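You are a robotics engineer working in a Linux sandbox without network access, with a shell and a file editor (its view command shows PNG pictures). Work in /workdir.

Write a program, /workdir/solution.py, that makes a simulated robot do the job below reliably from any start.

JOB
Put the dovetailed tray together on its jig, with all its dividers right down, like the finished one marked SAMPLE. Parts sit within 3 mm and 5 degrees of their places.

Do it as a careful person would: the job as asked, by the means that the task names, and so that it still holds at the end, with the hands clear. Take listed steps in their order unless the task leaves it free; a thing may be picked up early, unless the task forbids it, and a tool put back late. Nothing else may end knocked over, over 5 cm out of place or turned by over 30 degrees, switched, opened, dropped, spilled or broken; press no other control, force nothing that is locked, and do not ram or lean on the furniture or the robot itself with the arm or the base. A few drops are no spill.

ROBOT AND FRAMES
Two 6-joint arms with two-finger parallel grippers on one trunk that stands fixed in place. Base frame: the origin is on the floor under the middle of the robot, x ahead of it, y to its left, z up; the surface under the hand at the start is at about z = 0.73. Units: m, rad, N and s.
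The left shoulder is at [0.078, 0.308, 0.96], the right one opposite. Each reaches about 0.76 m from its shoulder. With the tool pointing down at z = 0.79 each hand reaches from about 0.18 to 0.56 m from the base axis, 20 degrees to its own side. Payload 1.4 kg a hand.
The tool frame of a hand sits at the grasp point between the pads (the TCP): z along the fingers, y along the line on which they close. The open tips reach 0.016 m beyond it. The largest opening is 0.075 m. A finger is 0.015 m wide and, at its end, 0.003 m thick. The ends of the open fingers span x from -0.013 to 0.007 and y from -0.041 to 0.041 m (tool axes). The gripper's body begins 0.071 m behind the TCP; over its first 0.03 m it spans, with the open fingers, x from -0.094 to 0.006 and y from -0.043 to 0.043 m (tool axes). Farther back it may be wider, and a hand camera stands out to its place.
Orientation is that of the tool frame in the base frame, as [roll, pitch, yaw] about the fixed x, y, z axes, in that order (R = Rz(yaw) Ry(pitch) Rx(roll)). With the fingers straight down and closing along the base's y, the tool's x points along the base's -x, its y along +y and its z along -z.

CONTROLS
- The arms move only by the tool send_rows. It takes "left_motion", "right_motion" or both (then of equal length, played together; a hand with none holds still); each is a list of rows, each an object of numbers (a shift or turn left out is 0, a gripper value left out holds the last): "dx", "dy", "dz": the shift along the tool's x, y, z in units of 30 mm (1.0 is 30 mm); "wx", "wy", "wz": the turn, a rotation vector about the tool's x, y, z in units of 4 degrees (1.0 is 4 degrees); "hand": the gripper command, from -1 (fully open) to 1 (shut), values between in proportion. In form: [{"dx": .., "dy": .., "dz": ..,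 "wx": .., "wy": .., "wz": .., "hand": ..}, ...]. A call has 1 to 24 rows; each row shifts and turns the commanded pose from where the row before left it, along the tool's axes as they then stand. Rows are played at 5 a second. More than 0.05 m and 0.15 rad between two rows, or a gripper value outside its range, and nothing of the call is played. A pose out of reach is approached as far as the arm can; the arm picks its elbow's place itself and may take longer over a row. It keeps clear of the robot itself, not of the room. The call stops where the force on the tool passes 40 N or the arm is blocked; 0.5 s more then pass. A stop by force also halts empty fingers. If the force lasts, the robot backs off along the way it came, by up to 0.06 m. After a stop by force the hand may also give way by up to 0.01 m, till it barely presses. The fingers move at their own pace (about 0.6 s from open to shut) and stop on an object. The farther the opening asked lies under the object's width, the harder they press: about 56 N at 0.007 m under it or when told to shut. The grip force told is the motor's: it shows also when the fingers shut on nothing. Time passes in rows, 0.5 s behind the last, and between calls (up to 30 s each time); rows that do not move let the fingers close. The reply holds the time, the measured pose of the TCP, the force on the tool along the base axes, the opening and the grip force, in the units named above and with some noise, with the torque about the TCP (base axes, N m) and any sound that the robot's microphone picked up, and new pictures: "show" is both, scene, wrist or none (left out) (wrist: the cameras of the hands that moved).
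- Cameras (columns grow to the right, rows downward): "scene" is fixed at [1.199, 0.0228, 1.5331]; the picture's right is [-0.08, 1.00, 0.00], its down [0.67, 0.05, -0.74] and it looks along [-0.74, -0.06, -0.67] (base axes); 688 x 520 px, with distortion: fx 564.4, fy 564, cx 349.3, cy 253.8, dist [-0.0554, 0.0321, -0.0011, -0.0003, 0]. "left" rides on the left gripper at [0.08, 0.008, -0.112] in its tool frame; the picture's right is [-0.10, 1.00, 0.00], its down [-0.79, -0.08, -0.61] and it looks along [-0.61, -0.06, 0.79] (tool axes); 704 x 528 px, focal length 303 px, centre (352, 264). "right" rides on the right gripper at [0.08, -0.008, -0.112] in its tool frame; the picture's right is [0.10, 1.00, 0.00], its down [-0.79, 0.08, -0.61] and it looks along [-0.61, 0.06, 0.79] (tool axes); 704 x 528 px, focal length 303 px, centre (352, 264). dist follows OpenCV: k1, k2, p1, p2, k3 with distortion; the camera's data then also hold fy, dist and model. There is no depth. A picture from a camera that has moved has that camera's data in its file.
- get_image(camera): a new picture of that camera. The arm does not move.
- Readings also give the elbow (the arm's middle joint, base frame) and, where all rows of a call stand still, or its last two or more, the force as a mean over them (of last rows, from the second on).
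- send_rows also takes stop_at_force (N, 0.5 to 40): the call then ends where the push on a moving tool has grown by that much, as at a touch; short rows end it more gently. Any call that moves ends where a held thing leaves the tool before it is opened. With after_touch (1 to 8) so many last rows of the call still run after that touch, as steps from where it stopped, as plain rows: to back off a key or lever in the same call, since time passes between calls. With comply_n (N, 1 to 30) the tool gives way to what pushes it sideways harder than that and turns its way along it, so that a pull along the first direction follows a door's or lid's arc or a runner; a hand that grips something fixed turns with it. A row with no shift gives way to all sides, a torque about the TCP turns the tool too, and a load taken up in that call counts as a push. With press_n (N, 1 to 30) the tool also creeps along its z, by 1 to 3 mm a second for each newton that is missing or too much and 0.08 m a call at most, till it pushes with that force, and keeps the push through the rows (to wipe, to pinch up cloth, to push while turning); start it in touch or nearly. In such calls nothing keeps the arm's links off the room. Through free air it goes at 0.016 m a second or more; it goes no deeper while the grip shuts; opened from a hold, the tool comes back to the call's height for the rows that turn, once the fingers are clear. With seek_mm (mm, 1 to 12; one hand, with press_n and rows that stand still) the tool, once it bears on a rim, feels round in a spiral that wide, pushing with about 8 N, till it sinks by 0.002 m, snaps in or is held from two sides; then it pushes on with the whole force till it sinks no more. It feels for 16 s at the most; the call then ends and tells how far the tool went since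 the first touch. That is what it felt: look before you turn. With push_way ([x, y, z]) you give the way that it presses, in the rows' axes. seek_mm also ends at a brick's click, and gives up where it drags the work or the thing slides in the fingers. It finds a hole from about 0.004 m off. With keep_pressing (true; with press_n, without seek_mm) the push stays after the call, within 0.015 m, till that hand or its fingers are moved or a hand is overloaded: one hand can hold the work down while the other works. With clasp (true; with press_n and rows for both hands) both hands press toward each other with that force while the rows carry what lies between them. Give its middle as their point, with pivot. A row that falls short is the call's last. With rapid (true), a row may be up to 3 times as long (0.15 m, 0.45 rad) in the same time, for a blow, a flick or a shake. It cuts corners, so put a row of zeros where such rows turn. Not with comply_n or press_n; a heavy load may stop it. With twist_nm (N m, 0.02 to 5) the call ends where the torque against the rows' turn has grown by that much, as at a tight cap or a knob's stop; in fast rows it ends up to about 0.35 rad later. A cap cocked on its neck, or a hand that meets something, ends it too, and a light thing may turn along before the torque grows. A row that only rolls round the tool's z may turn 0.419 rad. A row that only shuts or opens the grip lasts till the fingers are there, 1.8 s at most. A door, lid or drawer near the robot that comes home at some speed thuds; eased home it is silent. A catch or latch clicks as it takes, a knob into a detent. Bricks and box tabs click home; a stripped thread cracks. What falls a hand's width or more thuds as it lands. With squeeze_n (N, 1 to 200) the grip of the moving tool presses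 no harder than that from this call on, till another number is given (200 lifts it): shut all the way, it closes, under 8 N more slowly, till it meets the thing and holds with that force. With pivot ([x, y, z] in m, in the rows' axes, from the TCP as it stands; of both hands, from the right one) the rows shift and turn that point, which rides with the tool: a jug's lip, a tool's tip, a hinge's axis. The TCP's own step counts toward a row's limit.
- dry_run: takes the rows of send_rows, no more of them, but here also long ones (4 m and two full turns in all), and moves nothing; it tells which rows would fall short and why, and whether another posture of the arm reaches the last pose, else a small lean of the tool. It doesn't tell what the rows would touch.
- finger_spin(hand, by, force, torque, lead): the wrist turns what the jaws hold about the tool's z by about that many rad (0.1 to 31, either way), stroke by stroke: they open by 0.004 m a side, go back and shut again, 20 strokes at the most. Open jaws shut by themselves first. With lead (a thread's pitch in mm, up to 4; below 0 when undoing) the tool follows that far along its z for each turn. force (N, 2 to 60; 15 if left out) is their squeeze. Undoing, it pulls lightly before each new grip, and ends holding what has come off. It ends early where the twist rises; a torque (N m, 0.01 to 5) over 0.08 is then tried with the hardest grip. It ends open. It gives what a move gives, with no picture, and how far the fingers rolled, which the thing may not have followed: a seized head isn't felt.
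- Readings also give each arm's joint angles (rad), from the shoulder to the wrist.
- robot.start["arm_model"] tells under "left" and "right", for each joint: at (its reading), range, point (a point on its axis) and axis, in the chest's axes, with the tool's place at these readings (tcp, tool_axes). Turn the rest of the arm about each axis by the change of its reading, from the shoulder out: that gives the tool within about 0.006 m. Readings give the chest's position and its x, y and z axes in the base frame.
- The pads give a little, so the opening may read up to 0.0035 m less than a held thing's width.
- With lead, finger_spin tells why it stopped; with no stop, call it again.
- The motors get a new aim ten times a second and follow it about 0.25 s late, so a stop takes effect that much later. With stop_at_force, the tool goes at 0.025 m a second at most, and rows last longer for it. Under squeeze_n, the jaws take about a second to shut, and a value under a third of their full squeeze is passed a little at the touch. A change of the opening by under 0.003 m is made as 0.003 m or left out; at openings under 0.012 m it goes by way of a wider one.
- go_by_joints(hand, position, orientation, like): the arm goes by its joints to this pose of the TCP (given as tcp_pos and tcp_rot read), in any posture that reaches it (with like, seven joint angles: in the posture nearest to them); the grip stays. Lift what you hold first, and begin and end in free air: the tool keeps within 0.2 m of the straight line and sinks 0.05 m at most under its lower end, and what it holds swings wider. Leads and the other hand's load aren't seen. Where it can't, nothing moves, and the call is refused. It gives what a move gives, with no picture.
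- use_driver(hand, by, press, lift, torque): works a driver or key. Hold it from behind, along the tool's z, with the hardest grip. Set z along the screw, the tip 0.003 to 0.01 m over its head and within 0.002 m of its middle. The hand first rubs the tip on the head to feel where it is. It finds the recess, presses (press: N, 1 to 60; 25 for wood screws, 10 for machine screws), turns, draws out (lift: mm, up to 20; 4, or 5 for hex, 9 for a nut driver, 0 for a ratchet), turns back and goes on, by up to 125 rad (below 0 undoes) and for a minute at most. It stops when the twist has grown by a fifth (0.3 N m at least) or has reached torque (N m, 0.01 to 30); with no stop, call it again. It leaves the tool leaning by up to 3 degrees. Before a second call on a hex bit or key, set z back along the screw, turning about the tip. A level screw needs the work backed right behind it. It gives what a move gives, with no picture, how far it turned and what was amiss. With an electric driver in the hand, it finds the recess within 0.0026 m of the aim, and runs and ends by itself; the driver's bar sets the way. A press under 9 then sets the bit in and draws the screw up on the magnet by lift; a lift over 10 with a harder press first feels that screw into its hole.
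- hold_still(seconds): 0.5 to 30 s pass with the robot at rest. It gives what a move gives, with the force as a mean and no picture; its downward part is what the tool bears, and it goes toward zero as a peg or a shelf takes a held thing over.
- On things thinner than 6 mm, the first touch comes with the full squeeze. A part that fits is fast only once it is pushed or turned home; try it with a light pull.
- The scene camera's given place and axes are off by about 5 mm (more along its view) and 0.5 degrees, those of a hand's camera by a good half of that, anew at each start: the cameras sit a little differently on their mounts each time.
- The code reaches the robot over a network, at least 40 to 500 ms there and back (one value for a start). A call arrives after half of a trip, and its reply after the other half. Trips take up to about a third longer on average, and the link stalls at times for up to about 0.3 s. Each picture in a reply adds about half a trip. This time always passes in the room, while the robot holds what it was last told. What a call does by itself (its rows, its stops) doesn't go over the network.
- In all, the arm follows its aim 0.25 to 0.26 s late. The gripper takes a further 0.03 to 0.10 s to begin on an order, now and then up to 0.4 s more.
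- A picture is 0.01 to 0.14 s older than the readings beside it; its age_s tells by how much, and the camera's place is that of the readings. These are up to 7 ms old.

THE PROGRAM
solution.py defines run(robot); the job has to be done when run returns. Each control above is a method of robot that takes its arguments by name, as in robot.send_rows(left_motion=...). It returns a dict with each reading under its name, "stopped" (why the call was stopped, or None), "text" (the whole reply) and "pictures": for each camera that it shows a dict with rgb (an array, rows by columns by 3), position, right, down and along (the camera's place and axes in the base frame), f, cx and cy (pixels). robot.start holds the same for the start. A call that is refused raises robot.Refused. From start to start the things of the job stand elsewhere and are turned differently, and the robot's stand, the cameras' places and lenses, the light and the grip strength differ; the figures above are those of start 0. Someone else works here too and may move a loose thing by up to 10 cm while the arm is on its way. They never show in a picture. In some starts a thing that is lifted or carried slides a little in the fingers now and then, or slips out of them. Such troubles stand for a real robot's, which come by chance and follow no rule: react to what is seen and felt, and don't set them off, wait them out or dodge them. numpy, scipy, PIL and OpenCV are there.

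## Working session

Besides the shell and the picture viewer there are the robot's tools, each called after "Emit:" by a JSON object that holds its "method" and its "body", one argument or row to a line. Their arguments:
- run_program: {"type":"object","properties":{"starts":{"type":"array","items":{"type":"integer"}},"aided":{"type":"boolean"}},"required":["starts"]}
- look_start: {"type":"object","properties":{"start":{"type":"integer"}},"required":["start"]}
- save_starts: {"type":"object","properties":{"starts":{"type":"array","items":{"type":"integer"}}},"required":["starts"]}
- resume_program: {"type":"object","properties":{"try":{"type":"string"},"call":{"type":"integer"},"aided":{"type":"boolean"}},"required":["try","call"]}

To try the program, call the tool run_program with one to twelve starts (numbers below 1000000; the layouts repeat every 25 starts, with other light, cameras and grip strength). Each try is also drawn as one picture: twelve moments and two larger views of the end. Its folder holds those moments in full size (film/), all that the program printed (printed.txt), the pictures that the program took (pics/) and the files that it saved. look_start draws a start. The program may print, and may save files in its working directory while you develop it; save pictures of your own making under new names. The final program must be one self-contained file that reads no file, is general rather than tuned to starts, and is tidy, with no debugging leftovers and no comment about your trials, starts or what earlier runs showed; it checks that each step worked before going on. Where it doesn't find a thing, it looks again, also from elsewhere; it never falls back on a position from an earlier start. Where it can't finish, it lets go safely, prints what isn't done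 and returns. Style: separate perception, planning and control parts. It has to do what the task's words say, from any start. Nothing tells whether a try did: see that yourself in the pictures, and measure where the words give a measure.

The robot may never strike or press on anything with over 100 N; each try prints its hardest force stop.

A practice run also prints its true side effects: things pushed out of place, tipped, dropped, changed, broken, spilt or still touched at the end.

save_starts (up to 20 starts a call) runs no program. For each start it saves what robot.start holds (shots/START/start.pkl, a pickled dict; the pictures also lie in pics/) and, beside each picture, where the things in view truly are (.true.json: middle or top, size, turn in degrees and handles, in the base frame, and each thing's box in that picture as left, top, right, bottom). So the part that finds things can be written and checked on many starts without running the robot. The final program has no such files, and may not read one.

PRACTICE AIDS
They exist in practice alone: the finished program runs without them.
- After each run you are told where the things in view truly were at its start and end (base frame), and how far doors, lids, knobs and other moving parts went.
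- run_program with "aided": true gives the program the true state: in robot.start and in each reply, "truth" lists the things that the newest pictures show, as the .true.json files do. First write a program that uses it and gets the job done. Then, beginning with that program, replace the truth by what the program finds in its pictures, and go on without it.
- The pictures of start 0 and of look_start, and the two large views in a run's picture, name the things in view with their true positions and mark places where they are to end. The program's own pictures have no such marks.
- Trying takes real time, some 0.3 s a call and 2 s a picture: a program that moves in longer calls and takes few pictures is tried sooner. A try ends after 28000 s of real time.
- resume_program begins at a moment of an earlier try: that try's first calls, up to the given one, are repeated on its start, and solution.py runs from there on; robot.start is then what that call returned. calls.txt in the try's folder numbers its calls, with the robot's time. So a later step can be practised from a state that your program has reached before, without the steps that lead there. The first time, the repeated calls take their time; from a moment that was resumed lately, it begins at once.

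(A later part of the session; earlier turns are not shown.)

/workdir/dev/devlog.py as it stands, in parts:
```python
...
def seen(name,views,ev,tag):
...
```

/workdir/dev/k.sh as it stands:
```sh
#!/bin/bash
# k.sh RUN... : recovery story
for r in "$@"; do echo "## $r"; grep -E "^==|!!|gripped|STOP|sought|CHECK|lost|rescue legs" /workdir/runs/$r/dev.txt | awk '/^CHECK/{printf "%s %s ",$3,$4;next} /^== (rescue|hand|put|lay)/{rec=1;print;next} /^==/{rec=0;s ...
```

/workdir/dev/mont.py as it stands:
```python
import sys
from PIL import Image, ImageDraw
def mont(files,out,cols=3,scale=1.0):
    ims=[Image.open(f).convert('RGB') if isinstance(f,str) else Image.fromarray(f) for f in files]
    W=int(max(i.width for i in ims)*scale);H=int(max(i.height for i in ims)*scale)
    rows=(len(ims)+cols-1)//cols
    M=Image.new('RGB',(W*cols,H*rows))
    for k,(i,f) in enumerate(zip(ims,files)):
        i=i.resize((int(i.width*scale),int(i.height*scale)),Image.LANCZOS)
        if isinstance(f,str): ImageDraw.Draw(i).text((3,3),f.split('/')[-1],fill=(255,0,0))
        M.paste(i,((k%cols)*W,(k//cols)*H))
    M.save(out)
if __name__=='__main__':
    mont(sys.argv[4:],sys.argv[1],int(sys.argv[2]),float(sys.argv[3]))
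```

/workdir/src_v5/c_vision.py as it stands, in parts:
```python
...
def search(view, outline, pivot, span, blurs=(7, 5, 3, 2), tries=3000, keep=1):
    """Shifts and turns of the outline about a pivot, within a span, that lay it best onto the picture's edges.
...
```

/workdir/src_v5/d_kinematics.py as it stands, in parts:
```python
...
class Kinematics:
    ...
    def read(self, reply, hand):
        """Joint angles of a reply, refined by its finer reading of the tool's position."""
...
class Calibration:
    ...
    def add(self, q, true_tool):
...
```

Emit:
{"method": "run_program", "body": {
  "starts": [700,702,703,704,705,709,714,718,720,723]
}}

```text
start 700: the program ran to its end; ended at 702 s after 464 calls; force stops 0; side effects: none; picture: runs/024_start700/film.png
truly, at the start (base frame, m): tray side middle [0.56, 0.245, 0.78], turned 0.0 degrees; tray side middle [0.56, 0.195, 0.78], turned 0.0 degrees; tray end middle [0.53, -0.411, 0.784], turned -90.0 degrees; tray end middle [0.53, -0.456, 0.784], turned -90.0 degrees; long divider middle [0.56, 0.149, 0.78], turned 0.0 degrees; long divider middle [0.56, 0.105, 0.78], turned 0.0 degrees; short divider middle [0.53, -0.263, 0.78], turned 0.0 degrees; short divider middle [0.53, -0.299, 0.78], turned 0.0 degrees; short divider middle [0.53, -0.335, 0.78], turned 0.0 degrees; short divider middle [0.53, -0.371, 0.78], turned 0.0 degrees
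truly, at the end (base frame, m): tray side middle [0.458, -0.095, 0.782], turned -90.0 degrees; tray side middle [0.601, -0.095, 0.782], turned 90.0 degrees; tray end middle [0.529, -0.199, 0.786], turned 90.0 degrees; tray end middle [0.529, 0.009, 0.786], turned -90.0 degrees; long divider middle [0.508, -0.095, 0.782], turned -90.0 degrees; long divider middle [0.551, -0.095, 0.782], turned 90.0 degrees; short divider middle [0.53, -0.035, 0.782], turned 0.0 degrees; short divider middle [0.529, -0.075, 0.782], turned 0.0 degrees; short divider middle [0.53, -0.115, 0.782], turned 0.0 degrees; short divider middle [0.53, -0.155, 0.782], turned 0.0 degrees; tray bottom middle [0.53, -0.095, 0.756], turned -90.0 degrees; dovetail jig board middle [0.56, -0.095, 0.752], turned -90.0 degrees
The tray is assembled.

start 702: the program ran to its end; ended at 777 s after 461 calls; force stops 0; side effects: none; picture: runs/024_start702/film.png
truly, at the start (base frame, m): tray side middle [0.56, 0.345, 0.78], turned 0.0 degrees; tray side middle [0.56, 0.295, 0.78], turned 0.0 degrees; tray end middle [0.53, -0.311, 0.784], turned -90.0 degrees; tray end middle [0.53, -0.356, 0.784], turned -90.0 degrees; long divider middle [0.56, 0.249, 0.78], turned 0.0 degrees; long divider middle [0.56, 0.205, 0.78], turned 0.0 degrees; short divider middle [0.53, -0.163, 0.78], turned 0.0 degrees; short divider middle [0.53, -0.199, 0.78], turned 0.0 degrees; short divider middle [0.53, -0.235, 0.78], turned 0.0 degrees; short divider middle [0.53, -0.271, 0.78], turned 0.0 degrees; tray bottom middle [0.53, 0.005, 0.756], turned -90.0 degrees; dovetail jig board middle [0.56, 0.005, 0.752], turned -90.0 degrees
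truly, at the end (base frame, m): tray side middle [0.458, 0.005, 0.782], turned -90.0 degrees; tray side middle [0.601, 0.005, 0.782], turned 90.0 degrees; tray end middle [0.529, -0.099, 0.786], turned 90.0 degrees; tray end middle [0.529, 0.109, 0.786], turned -90.0 degrees; long divider middle [0.551, 0.005, 0.782], turned -90.0 degrees; long divider middle [0.508, 0.005, 0.782], turned -90.0 degrees; short divider middle [0.529, 0.025, 0.782], turned 0.0 degrees; short divider middle [0.53, 0.065, 0.782], turned 0.0 degrees; short divider middle [0.529, -0.015, 0.782], turned 0.0 degrees; short divider middle [0.529, -0.055, 0.782], turned 0.0 degrees
The tray is assembled.

start 703: the program ran to its end; ended at 768 s after 427 calls; force stops 0; side effects: none; picture: runs/024_start703/film.png
truly, at the start (base frame, m): tray side middle [0.51, 0.345, 0.78], turned 0.0 degrees; tray side middle [0.51, 0.295, 0.78], turned 0.0 degrees; tray end middle [0.48, -0.311, 0.784], turned -90.0 degrees; tray end middle [0.48, -0.356, 0.784], turned -90.0 degrees; long divider middle [0.51, 0.249, 0.78], turned 0.0 degrees; long divider middle [0.51, 0.205, 0.78], turned 0.0 degrees; short divider middle [0.48, -0.163, 0.78], turned 0.0 degrees; short divider middle [0.48, -0.199, 0.78], turned 0.0 degrees; short divider middle [0.48, -0.235, 0.78], turned 0.0 degrees; short divider middle [0.48, -0.271, 0.78], turned 0.0 degrees
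truly, at the end (base frame, m): tray side middle [0.408, 0.004, 0.782], turned -90.0 degrees; tray side middle [0.551, 0.004, 0.782], turned 90.0 degrees; tray end middle [0.479, -0.1, 0.786], turned 90.0 degrees; tray end middle [0.479, 0.108, 0.786], turned -90.0 degrees; long divider middle [0.458, 0.004, 0.782], turned -90.0 degrees; long divider middle [0.501, 0.004, 0.782], turned -90.0 degrees; short divider middle [0.48, 0.065, 0.782], turned 0.0 degrees; short divider middle [0.479, 0.024, 0.782], turned 0.0 degrees; short divider middle [0.479, -0.016, 0.782], turned 0.0 degrees; short divider middle [0.48, -0.056, 0.782], turned 0.0 degrees
The tray is assembled.

start 704: the program ran to its end; ended at 604 s after 468 calls; force stops 0; side effects: none; picture: runs/024_start704/film.png
truly, at the start (base frame, m): tray side middle [0.56, 0.295, 0.78], turned 0.0 degrees; tray side middle [0.56, 0.245, 0.78], turned 0.0 degrees; tray end middle [0.53, -0.361, 0.784], turned -90.0 degrees; tray end middle [0.53, -0.406, 0.784], turned -90.0 degrees; long divider middle [0.56, 0.199, 0.78], turned 0.0 degrees; long divider middle [0.56, 0.155, 0.78], turned 0.0 degrees; short divider middle [0.53, -0.213, 0.78], turned 0.0 degrees; short divider middle [0.53, -0.249, 0.78], turned 0.0 degrees; short divider middle [0.53, -0.285, 0.78], turned 0.0 degrees; short divider middle [0.53, -0.321, 0.78], turned 0.0 degrees
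truly, at the end (base frame, m): tray side middle [0.458, -0.045, 0.782], turned -90.0 degrees; tray side middle [0.601, -0.045, 0.782], turned 90.0 degrees; tray end middle [0.529, -0.149, 0.786], turned 90.0 degrees; tray end middle [0.529, 0.059, 0.786], turned -90.0 degrees; long divider middle [0.508, -0.045, 0.782], turned -90.0 degrees; long divider middle [0.551, -0.045, 0.782], turned -90.0 degrees; short divider middle [0.529, 0.015, 0.782], turned 0.0 degrees; short divider middle [0.529, -0.025, 0.782], turned 0.0 degrees; short divider middle [0.529, -0.066, 0.782], turned 0.0 degrees; short divider middle [0.529, -0.105, 0.782], turned 0.0 degrees
The tray is assembled.

start 705: the program ran to its end; ended at 738 s after 484 calls; force stops 0; side effects: none; picture: runs/024_start705/film.png
truly, at the start (base frame, m): tray side middle [0.51, 0.395, 0.78], turned 0.0 degrees; tray side middle [0.51, 0.345, 0.78], turned 0.0 degrees; tray end middle [0.48, -0.261, 0.784], turned -90.0 degrees; tray end middle [0.48, -0.306, 0.784], turned -90.0 degrees; long divider middle [0.51, 0.299, 0.78], turned 0.0 degrees; long divider middle [0.51, 0.255, 0.78], turned 0.0 degrees; short divider middle [0.48, -0.113, 0.78], turned 0.0 degrees; short divider middle [0.48, -0.149, 0.78], turned 0.0 degrees; short divider middle [0.48, -0.185, 0.78], turned 0.0 degrees; short divider middle [0.48, -0.221, 0.78], turned 0.0 degrees
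truly, at the end (base frame, m): tray side middle [0.408, 0.055, 0.782], turned -90.0 degrees; tray side middle [0.551, 0.055, 0.782], turned 90.0 degrees; tray end middle [0.479, -0.049, 0.786], turned 90.0 degrees; tray end middle [0.479, 0.159, 0.786], turned -90.0 degrees; long divider middle [0.458, 0.055, 0.782], turned -90.0 degrees; long divider middle [0.501, 0.055, 0.782], turned -90.0 degrees; short divider middle [0.479, 0.075, 0.782], turned 0.0 degrees; short divider middle [0.479, 0.114, 0.782], turned 0.0 degrees; short divider middle [0.48, 0.035, 0.782], turned 0.0 degrees; short divider middle [0.48, -0.005, 0.782], turned 0.0 degrees; tray bottom middle [0.48, 0.055, 0.756], turned -90.0 degrees
The tray is assembled.

start 709: the program ran to its end; ended at 689 s after 456 calls; force stops 0; side effects: none; picture: runs/024_start709/film.png
truly, at the start (base frame, m): tray side middle [0.56, 0.395, 0.78], turned 0.0 degrees; tray side middle [0.56, 0.345, 0.78], turned 0.0 degrees; tray end middle [0.53, -0.261, 0.784], turned -90.0 degrees; tray end middle [0.53, -0.306, 0.784], turned -90.0 degrees; long divider middle [0.56, 0.299, 0.78], turned 0.0 degrees; long divider middle [0.56, 0.255, 0.78], turned 0.0 degrees; short divider middle [0.53, -0.113, 0.78], turned 0.0 degrees; short divider middle [0.53, -0.149, 0.78], turned 0.0 degrees; short divider middle [0.53, -0.185, 0.78], turned 0.0 degrees; short divider middle [0.53, -0.221, 0.78], turned 0.0 degrees
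truly, at the end (base frame, m): tray side middle [0.458, 0.054, 0.782], turned -90.0 degrees; tray side middle [0.601, 0.054, 0.782], turned 90.0 degrees; tray end middle [0.529, -0.05, 0.786], turned 90.0 degrees; tray end middle [0.529, 0.158, 0.786], turned -90.0 degrees; long divider middle [0.508, 0.054, 0.782], turned -90.0 degrees; long divider middle [0.551, 0.054, 0.782], turned -90.0 degrees; short divider middle [0.529, 0.034, 0.782], turned 0.0 degrees; short divider middle [0.529, -0.006, 0.782], turned 0.0 degrees; short divider middle [0.529, 0.075, 0.782], turned 0.0 degrees; short divider middle [0.53, 0.115, 0.782], turned 0.0 degrees
The tray is assembled.

start 714: the program ran to its end; ended at 856 s after 568 calls; force stops 0; side effects: none; picture: runs/024_start714/film.png
truly, at the start (base frame, m): tray side middle [0.56, 0.445, 0.78], turned 0.0 degrees; tray side middle [0.56, 0.395, 0.78], turned 0.0 degrees; tray end middle [0.53, -0.211, 0.784], turned -90.0 degrees; tray end middle [0.53, -0.256, 0.784], turned -90.0 degrees; long divider middle [0.56, 0.349, 0.78], turned 0.0 degrees; long divider middle [0.56, 0.305, 0.78], turned 0.0 degrees; short divider middle [0.53, -0.063, 0.78], turned 0.0 degrees; short divider middle [0.53, -0.099, 0.78], turned 0.0 degrees; short divider middle [0.53, -0.135, 0.78], turned 0.0 degrees; short divider middle [0.53, -0.171, 0.78], turned 0.0 degrees
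truly, at the end (base frame, m): tray side middle [0.458, 0.105, 0.782], turned -90.0 degrees; tray side middle [0.601, 0.105, 0.782], turned 90.0 degrees; tray end middle [0.529, 0.001, 0.786], turned 90.0 degrees; tray end middle [0.529, 0.209, 0.786], turned -90.0 degrees; long divider middle [0.508, 0.105, 0.782], turned -90.0 degrees; long divider middle [0.551, 0.105, 0.782], turned -90.0 degrees; short divider middle [0.529, 0.165, 0.782], turned 0.0 degrees; short divider middle [0.529, 0.125, 0.782], turned 0.0 degrees; short divider middle [0.529, 0.085, 0.782], turned 0.0 degrees; short divider middle [0.529, 0.045, 0.782], turned 0.0 degrees; tray bottom middle [0.53, 0.105, 0.756], turned -90.0 degrees; dovetail jig board middle [0.56, 0.105, 0.752], turned -90.0 degrees
Trouble: stopped in row 7 (right hand): the held thing left the tool; the commanded pose is now the measured one
Trouble: stopped in row 6 (right hand): the held thing left the tool; the commanded pose is now the measured one
The tray is assembled.

start 718: the program ran to its end; ended at 678 s after 464 calls; force stops 0; side effects: none; picture: runs/024_start718/film.png
truly, at the start (base frame, m): tray side middle [0.56, 0.295, 0.78], turned 0.0 degrees; tray side middle [0.56, 0.245, 0.78], turned 0.0 degrees; tray end middle [0.53, -0.361, 0.784], turned -90.0 degrees; tray end middle [0.53, -0.406, 0.784], turned -90.0 degrees; long divider middle [0.56, 0.199, 0.78], turned 0.0 degrees; long divider middle [0.56, 0.155, 0.78], turned 0.0 degrees; short divider middle [0.53, -0.213, 0.78], turned 0.0 degrees; short divider middle [0.53, -0.249, 0.78], turned 0.0 degrees; short divider middle [0.53, -0.285, 0.78], turned 0.0 degrees; short divider middle [0.53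, -0.321, 0.78], turned 0.0 degrees
truly, at the end (base frame, m): tray side middle [0.458, -0.045, 0.782], turned -90.0 degrees; tray side middle [0.601, -0.046, 0.782], turned 90.0 degrees; tray end middle [0.529, -0.149, 0.786], turned 90.0 degrees; tray end middle [0.53, 0.059, 0.786], turned -90.0 degrees; long divider middle [0.508, -0.045, 0.782], turned -90.0 degrees; long divider middle [0.551, -0.045, 0.782], turned -90.0 degrees; short divider middle [0.53, 0.015, 0.782], turned 0.0 degrees; short divider middle [0.53, -0.025, 0.782], turned 0.0 degrees; short divider middle [0.53, -0.065, 0.782], turned 0.0 degrees; short divider middle [0.529, -0.105, 0.782], turned 0.0 degrees
The tray is assembled.

start 720: the program ran to its end; ended at 768 s after 497 calls; force stops 0; side effects: none; picture: runs/024_start720/film.png
truly, at the start (base frame, m): tray side middle [0.56, 0.345, 0.78], turned 0.0 degrees; tray side middle [0.56, 0.295, 0.78], turned 0.0 degrees; tray end middle [0.53, -0.311, 0.784], turned -90.0 degrees; tray end middle [0.53, -0.356, 0.784], turned -90.0 degrees; long divider middle [0.56, 0.249, 0.78], turned 0.0 degrees; long divider middle [0.56, 0.205, 0.78], turned 0.0 degrees; short divider middle [0.53, -0.163, 0.78], turned 0.0 degrees; short divider middle [0.53, -0.199, 0.78], turned 0.0 degrees; short divider middle [0.53, -0.235, 0.78], turned 0.0 degrees; short divider middle [0.53, -0.271, 0.78], turned 0.0 degrees
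truly, at the end (base frame, m): tray side middle [0.458, 0.005, 0.782], turned -90.0 degrees; tray side middle [0.601, 0.005, 0.782], turned 90.0 degrees; tray end middle [0.529, -0.099, 0.786], turned 90.0 degrees; tray end middle [0.529, 0.109, 0.786], turned -90.0 degrees; long divider middle [0.507, 0.005, 0.782], turned -90.0 degrees; long divider middle [0.55, 0.005, 0.782], turned -90.0 degrees; short divider middle [0.529, 0.025, 0.782], turned 0.0 degrees; short divider middle [0.529, -0.015, 0.782], turned 0.0 degrees; short divider middle [0.529, -0.055, 0.782], turned 0.0 degrees; short divider middle [0.529, 0.065, 0.782], turned 0.0 degrees
The tray is assembled.

start 723: the program ran to its end; ended at 644 s after 467 calls; force stops 0; side effects: none; picture: runs/024_start723/film.png
truly, at the start (base frame, m): tray side middle [0.56, 0.245, 0.78], turned 0.0 degrees; tray side middle [0.56, 0.195, 0.78], turned 0.0 degrees; tray end middle [0.53, -0.411, 0.784], turned -90.0 degrees; tray end middle [0.53, -0.456, 0.784], turned -90.0 degrees; long divider middle [0.56, 0.149, 0.78], turned 0.0 degrees; long divider middle [0.56, 0.105, 0.78], turned 0.0 degrees; short divider middle [0.53, -0.263, 0.78], turned 0.0 degrees; short divider middle [0.53, -0.299, 0.78], turned 0.0 degrees; short divider middle [0.53, -0.335, 0.78], turned 0.0 degrees; short divider middle [0.53, -0.371, 0.78], turned 0.0 degrees
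truly, at the end (base frame, m): tray side middle [0.458, -0.095, 0.782], turned -90.0 degrees; tray side middle [0.601, -0.095, 0.782], turned 90.0 degrees; tray end middle [0.529, -0.199, 0.786], turned 90.0 degrees; tray end middle [0.529, 0.009, 0.786], turned -90.0 degrees; long divider middle [0.508, -0.095, 0.782], turned -90.0 degrees; long divider middle [0.551, -0.095, 0.782], turned 90.0 degrees; short divider middle [0.529, -0.035, 0.782], turned 0.0 degrees; short divider middle [0.529, -0.075, 0.782], turned 0.0 degrees; short divider middle [0.529, -0.115, 0.782], turned 0.0 degrees; short divider middle [0.529, -0.155, 0.782], turned 0.0 degrees; tray bottom middle [0.53, -0.095, 0.756], turned -90.0 degrees; dovetail jig board middle [0.56, -0.095, 0.752], turned -90.0 degrees
Trouble: stopped in row 7 (left hand): the held thing left the tool; the commanded pose is now the measured one
The tray is assembled.
```

View /workdir/runs/024_start714/film.png

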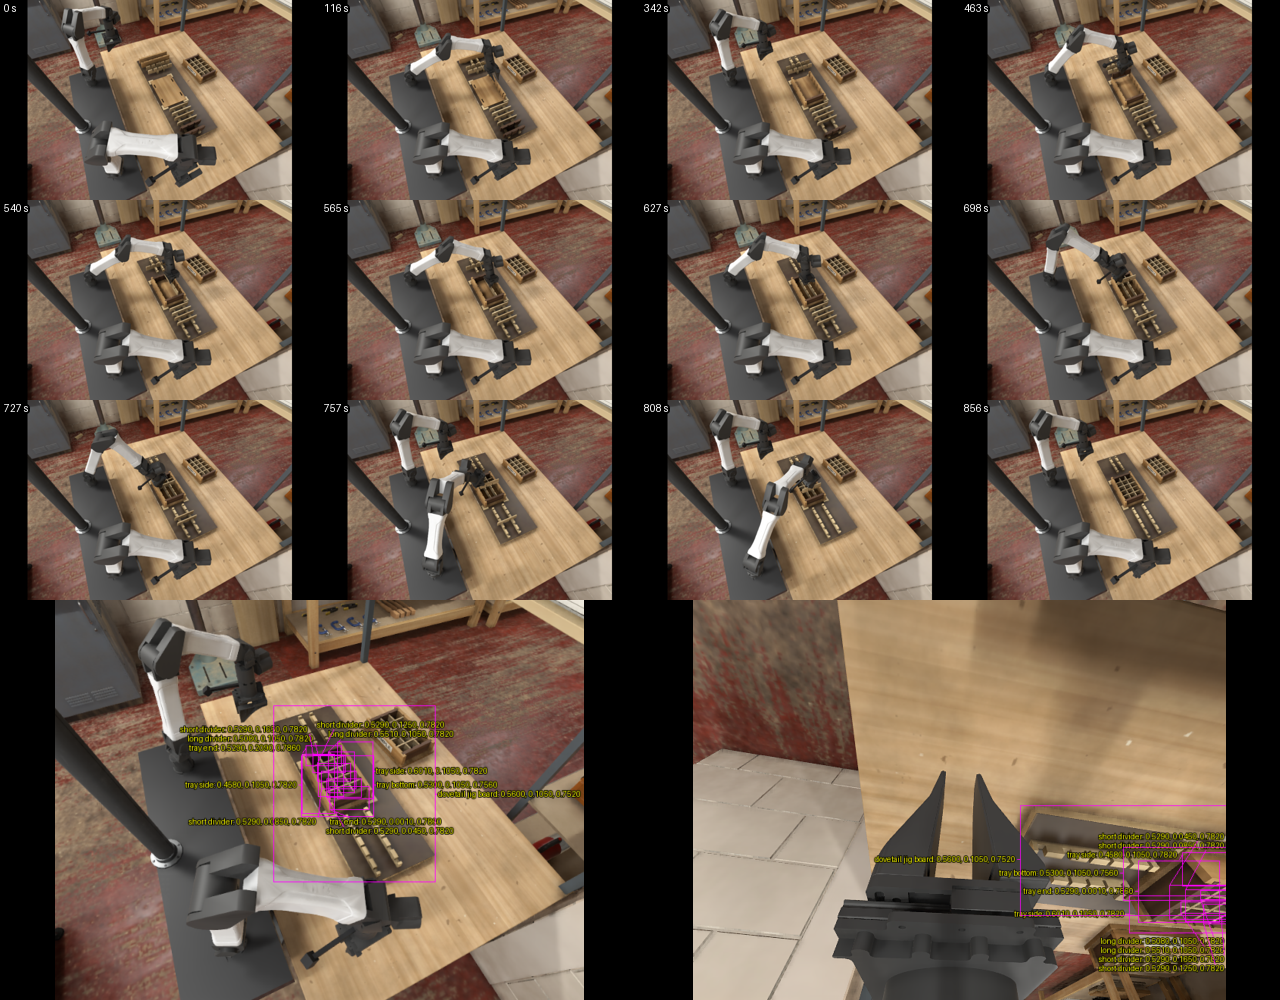

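```bash
cd /workdir; dev/k.sh 023_start613 | head -60; cat dev/d2.py; cat dev/v.py
```

```text
## 023_start613
t=27.2 real=30 == set down left cost 1.3
STOPPED 0 29 dev drop
  !! trouble dev drop
  !! seek side 313.4/0.83 [-13.1 -80.6 -85.7 89.4 24.6 42.1]
  pic 12 sought ERR [-1.0 -0.2 -0.2 0.2 90.9 90.0]
    rescue legs 231 tried 7
== rescue side left cost 2.2 [38.0 9.0 24.0 -0.0 127.3 -127.3] 0.068 [-81.6 177.8 13.1 82.2 -38.6 -19.8]
  gripped 47.7 58.8
== hand over right cost 0.8 [-2.6 0.0 33.6 0.0 152.0 0.0] [420.0 41.1 921.2 30.0 0.0 0.0]
  gripped 13.3 59.4
== put back right cost [-52.9 94.9 12.0 0.0 0.0 45.0]
t=192.4 real=230 == far side right cost 2.2
t=242.3 real=310 == near side left cost 0.0
t=283.2 real=370 == set down right cost 1.2
== right end left cost 0.2
t=376.4 real=528 == set down right cost 1.2
STOPPED 0 14 dev drop
  !! trouble dev drop
  !! seek end 146.6/0.88 [37.9 61.5 20.7 17.8 177.7 0.1]
  pic 84 sought ERR [0.0 -0.6 -0.1 -0.4 179.6 0.0]
    rescue legs 136 tried 1
== rescue end right cost 0.2 [45.8 -0.0 36.0 -178.7 0.0 21.9] 0.034 [38.3 -101.2 59.5 0.3 -2.1 -138.2]
  gripped 13.3 59.0
== put back right cost [0.0 -316.0 10.0 0.0 0.0 180.0]
  !! moved [-0.2 0.2 -0.1 0.1 -0.1 -0.1]
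  !! landing again
  !! landing again
  !! landing again
t=554.9 real=783 == set down right cost 2.2
STOPPED 0 11 stopped in row 7 (right hand): the held thing left the tool; the commanded pose is now the measured one
  !! trouble stopped in row 7 (right hand): the held thing left the tool; the commanded pose is now the measured one
  !! seek end 107.5/0.86 [4.3 0.9 -46.2 0.3 -0.9 0.5]
  pic 120 sought ERR [0.3 0.1 -0.0 0.0 0.2 0.0]
t=621.3 real=857 == set down right cost 3.2
== left end left cost 0.0
t=717.2 real=1058 == far long divider left cost 0.0
t=767.1 real=1178 == near long divider left cost 0.0
t=810.7 real=1259 == short divider 1 right cost 2.3
t=864.0 real=1373 == short divider 2 right cost 1.2
t=902.6 real=1459 == short divider 3 right cost 0.6
STOPPED 0 5 dev drop
  !! trouble dev drop
  !! seek short divider 87.9/0.88 [-2.3 0.9 -11.4 20.5 -0.2 178.8]
  pic 206 sought ERR [0.7 -0.5 0.8 -0.0 14.0 14.0]
  !! press
  !! press
  !! press
  !! press
t=1069.8 real=1712 == short divider 4 right cost 1.5
  pic 233  lost 0.26
  pic 234  lost 0.25
  pic 235  lost 0.25
  !! trouble the hand's camera has lost the jig
== put back right cost [0.0 -168.0 10.0 0.0 0.0 0.0]
  !! moved [-0.8 -0.2 -2.9 -0.1 0.6 0.1]
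  !! moved [0.7 -0.1 -0.8 -0.1 -0.8 0.1]
  pic 244  lost 0.34
t=1155.8 real=1848 == short divider 4 left cost 2.1
  pic 248  lost 0.25
import sys,pickle,glob,cv2,numpy as np,time
sys.path.insert(0,'/workdir/dev');sys.path.insert(0,'/workdir')
import solution as S,devlog as dev
from solution import *
from mont import mont
dev.ON='print'
def load(f):
    D=pickle.load(open(f,'rb'));st=pickle.load(open(f.rsplit('/',1)[0]+'/start.pkl','rb'));w=S.World(st);views=[]
    for name,pic,state in D['shots']:
        dev.load(w,state,vars(S));views.append(w.keepsake(name,dev.unpack(pic)))
    views.append(View(dev.unpack(D['after']),w.scene_camera,3.0))
    part=w.parts[D['part']];part.put(D['last']);return D,w,part,views
def truth_err(w,D,part):
    centre=apply(part.world,(part.shape.low+part.shape.high)/2)
    ts=[t for t in D['truth'] if t['name'].endswith(part.kind.name)];c=apply(inverse(w.jig.world),centre)
    t=min(ts,key=lambda t:np.linalg.norm(np.array(t['centre'])-D['jig']-c));return np.linalg.norm(np.array(t['centre'])-D['jig']-c)*1000,t
if __name__=='__main__':
  for f in sorted(glob.glob('/workdir/runs/017*/drop_*.pkl'))[int(sys.argv[1]):int(sys.argv[2])]:
    D,w,part,views=load(f);t=time.time();k=part.kind
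    part.attach(None);w.seek(part,views,0);ok=bool(part.parent);e,T=truth_err(w,D,part)
    print(f[-23:],k.name,ok,f'{time.time()-t:.0f}s err {e:.1f} tilt',T['tilt'],round(np.degrees(np.arccos(part.world[2,2]))))
    if e<4: pickle.dump(part.world,open(f.replace('drop_','found_'),'wb'))
"""v.py RUN cols scale n1 n2 ... -> pics/a.png ; n followed by s shows the scene view (cropped)"""
import sys,pickle,glob,cv2,numpy as np
from mont import mont
def render(D,k,s,label):
    j,uv,found=D['views'][k];im=cv2.imdecode(D['picture']['rgb'] if j is None else j,1)
    if k:
        c=np.clip(np.median(uv,axis=0) if len(uv) else [350,330],[118,88],[688-118,520-88]).astype(int)
        im=im[c[1]-88:c[1]+88,c[0]-117:c[0]+117];uv=uv-(c-[117,88]);s*=3
    im=cv2.resize((255*(im/255.)**.75).astype('uint8'),None,fx=s,fy=s,interpolation=cv2.INTER_CUBIC)
    for (u,v),c in zip(uv,found): cv2.circle(im,(int(((u+.5)*s-.5)*8),int(((v+.5)*s-.5)*8)),6 if s>1.3 else 3,(0,255,0) if c else (255,0,0),-1,cv2.LINE_AA,3)
    cv2.putText(im,label,(4,16),0,.5,(255,0,0),1,cv2.LINE_AA);return im
if __name__=='__main__':
    run=glob.glob(f'/workdir/runs/{sys.argv[1]}')[0] if glob.glob(f'/workdir/runs/{sys.argv[1]}') else glob.glob(f'/workdir/runs/{sys.argv[1]}*')[0];s=float(sys.argv[3]);ims=[]
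    for n in sys.argv[4:]:
        k=int(n.endswith('s'));n=int(n.rstrip('s'))
        f=f'{run}/dbg/{n:03d}.pkl' if n>0 else sorted(glob.glob(run+'/dbg/*.pkl'))[n]
        ims.append(render(pickle.load(open(f,'rb')),k,s,f[-7:-4]))
    mont(ims,'/workdir/pics/a.png',int(sys.argv[2]))
```

```bash
cd /workdir; dev/k.sh 023_start601 | sed -n 18,75p; grep -h "flips" runs/023_start601/dev.txt | cut -c1-200 | head
```

```text
== put back left cost [30.0 200.0 10.0 0.0 0.0 0.0]
t=485.4 real=801 == near long divider right cost 2.6
t=529.5 real=879 == short divider 1 right cost 0.5
t=567.7 real=965 == short divider 2 right cost 0.5
STOPPED 0 10 dev drop
  !! trouble dev drop
  !! seek short divider 84.5/0.89 [-1.2 -72.3 -44.0 178.6 -3.4 0.4]
  pic 144 sought ERR [-0.6 -0.0 -0.2 0.0 178.8 0.0]
    rescue legs 102 tried 4
== rescue short divider right cost 2.8 [-5.8 -0.0 12.0 21.9 0.0 178.7] 0.026000000000000002 [15.7 -147.9 39.7 -179.9 3.2 -0.7]
  gripped 5.1 59.2
  !! moved [-0.3 -0.0 -1.1 -0.0 0.1 -0.1]
== hand over left cost 3.5 [-38.6 0.0 25.6 0.0 152.0 0.0] [420.0 -70.5 942.0 -87.8 23.5 23.5]
  gripped 5.1 58.4
== put back left cost [-165.0 0.0 -20.0 0.0 0.0 -60.0]
  !! moved [1.1 -0.1 0.7 -0.0 1.2 -0.1]
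t=716.1 real=1186 == short divider 2 right cost 1.5
  !! press
  !! press
  !! press
  !! press
  !! trouble the short divider 2 isn't seated
  !! press
  !! press
  !! press
  !! press
    rescue legs 179 tried 1
== rescue short divider right cost 0.1 [-45.8 0.0 28.0 0.0 166.0 0.0] 0.026000000000000002 [-0.7 20.2 32.2 0.0 0.2 0.1]
  gripped 5.1 58.7
== put back right cost [-165.0 0.0 -20.0 0.0 0.0 60.0]
t=956.5 real=1559 == short divider 2 right cost 2.5
  !! press
  !! press
  !! press
  !! press
  !! trouble the short divider 2 isn't seated
  !! press
  !! press
  !! press
  !! press
    rescue legs 179 tried 1
== rescue short divider right cost 0.1 [-45.8 0.0 28.0 0.0 166.0 0.0] 0.026000000000000002 [-0.3 20.5 32.4 0.1 0.2 0.0]
  gripped 5.1 59.2
== put back right cost [-165.0 0.0 -20.0 0.0 0.0 60.0]
  !! moved [1.7 0.1 -1.0 -0.1 -0.5 0.0]
t=1189.5 real=1892 == short divider 2 right cost 3.5
  !! press
  !! press
  !! press
  !! press
  !! trouble the short divider 2 isn't seated
  !! press
  !! press
  !! press
  !! press
    rescue legs 179 tried 1
== rescue short divider right cost 0.1 [-45.8 0.0 28.0 0.0 166.0 0.0] 0.026000000000000002 [-0.2 20.4 32.3 0.1 0.1 -0.0]
  gripped 5.1 58.7
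    flips ['113/0.83', '114/0.82', '136/0.91', '138/0.92', '110/0.83', '110/0.82', '134/0.91', '136/0.92', '110/0.83', '110/0.82', '133/0.91', '135/0.92', '110/0.83', '110/0.82', '134/0.91', '135/0.92
    flips ['85/0.92', '86/0.93', '82/0.89', '85/0.89', '77/0.84', '80/0.86', '82/0.90', '81/0.89', '86/0.93', '84/0.92', '86/0.89', '82/0.88', '78/0.88', '76/0.87', '79/0.91', '79/0.92']
```

```bash
cd /workdir; cat > dev/fm.py <<'E'
import glob,re,sys
for f in sorted(glob.glob('/workdir/runs/'+sys.argv[1]+'*/dev.txt')):
    L=open(f).read().split('\n');seen=set()
    for i,l in enumerate(L):
        if l.startswith('    flips'):
            m=[float(x) for x in re.findall(r"'(-?\d+)/",l)];k=re.search(r'seek (.*?) (-?[\d.]+)/([\d.]+)',L[i+1]);name=k[1]
            b=max(range(len(m)),key=m.__getitem__);g=m[b//4*4:b//4*4+4];j=b%4
            twin={'side':j,'end':j^2}.get(name,j^1)
            r=max(x for n,x in enumerate(g) if n not in(j,twin));e=re.search(r'ERR \[(.*)\]',L[i+2]);e=e[1].split() if e else ['0']*6
            key=(name,round(float(e[5])))
            if key in seen or float(k[3])<.6: continue
            seen.add(key);print(f[14:-8][-3:],name[:5],f'{m[b]:.0f}/{k[3]} m{m[b]-r:.0f}',f'{float(e[4]):.0f}/{float(e[5]):.0f}',end=' | ')
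E
python dev/fm.py '02[0-3]'; echo; grep -h -B30 "STOPPED.*left the tool" runs/0[12]*/dev.txt | grep -E "^==|STOPPED" | cut -c1-60
```

```text
502 side 229/0.95 m23 1/0 | 508 end 145/0.87 m14 1/0 | 601 long  138/0.92 m24 0/0 | 601 short 86/0.89 m1 179/0 | 602 side 216/0.92 m24 4/4 | 602 end 135/0.80 m18 1/0 | 602 long  112/0.92 m47 107/107 | 602 short 103/0.89 m20 8/9 | 603 side 220/0.89 m30 0/0 | 603 end 125/0.85 m24 0/0 | 603 long  125/0.88 m13 0/0 | 604 side 244/0.81 m56 98/98 | 604 side 266/0.83 m59 97/97 | 604 side 218/0.93 m22 0/0 | 604 short 110/0.88 m46 90/90 | 606 long  179/0.97 m61 91/90 | 606 long  127/0.87 m20 0/0 | 606 short 148/0.89 m31 69/68 | 607 short 93/0.92 m17 0/0 | 607 short 146/0.92 m40 91/90 | 607 short 117/0.87 m28 67/68 | 609 end 141/0.79 m39 90/90 | 609 short 61/0.68 m18 43/23 | 609 short 128/0.95 m23 0/0 | 613 side 313/0.83 m24 91/90 | 613 end 148/0.88 m24 180/0 | 613 short 98/0.88 m21 14/14 | 613 short 40/0.73 m8 86/90 | 614 side 305/0.87 m19 75/75 | 614 end 101/0.88 m27 180/0 | 614 long  251/0.95 m42 70/70 | 615 end 169/0.88 m35 92/90 | 617 side 276/0.75 m26 87/86 | 617 short 81/0.89 m25 0/0 | 617 short 114/0.90 m23 68/68 | 619 end 153/0.84 m10 1/0 | 619 long  121/0.89 m11 0/0 | 619 short 148/0.93 m35 69/68 | 
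== set down left cost 0.0 grasp [-2.9 0.0 34.3 0.0 166.0 0.0
STOPPED 0 11 stopped in row 7 (left hand): the held thing le
== right end right cost 0.3 grasp [-38.9 0.0 34.3 0.0 166.0 
STOPPED 0 22 stopped in row 10 (right hand): the held thing 
== far side left cost 2.7 grasp [-2.9 0.0 35.7 -0.0 -166.0 -
STOPPED 0 11 stopped in row 8 (left hand): the held thing le
== near side left cost 0.0 grasp [-2.9 0.0 34.3 0.0 166.0 0.
STOPPED 0 12 stopped in row 6 (left hand): the held thing le
== right end right cost 0.0 grasp [-2.9 0.0 34.3 0.0 166.0 0
STOPPED 0 14 stopped in row 7 (right hand): the held thing l
== right end right cost 1.0 grasp [-2.9 0.0 34.3 0.0 166.0 0
STOPPED 0 14 stopped in row 9 (right hand): the held thing l
== right end right cost 0.2 grasp [-2.9 0.0 34.3 0.0 166.0 0
STOPPED 0 14 stopped in row 6 (right hand): the held thing l
== far side right cost 4.4 grasp [-46.5 0.0 33.3 0.0 145.0 0
STOPPED 0 11 stopped in row 11 (right hand): the held thing 
== set down right cost 2.2 grasp [2.6 -0.0 33.6 -174.7 0.0 4
STOPPED 0 11 stopped in row 7 (right hand): the held thing l
```

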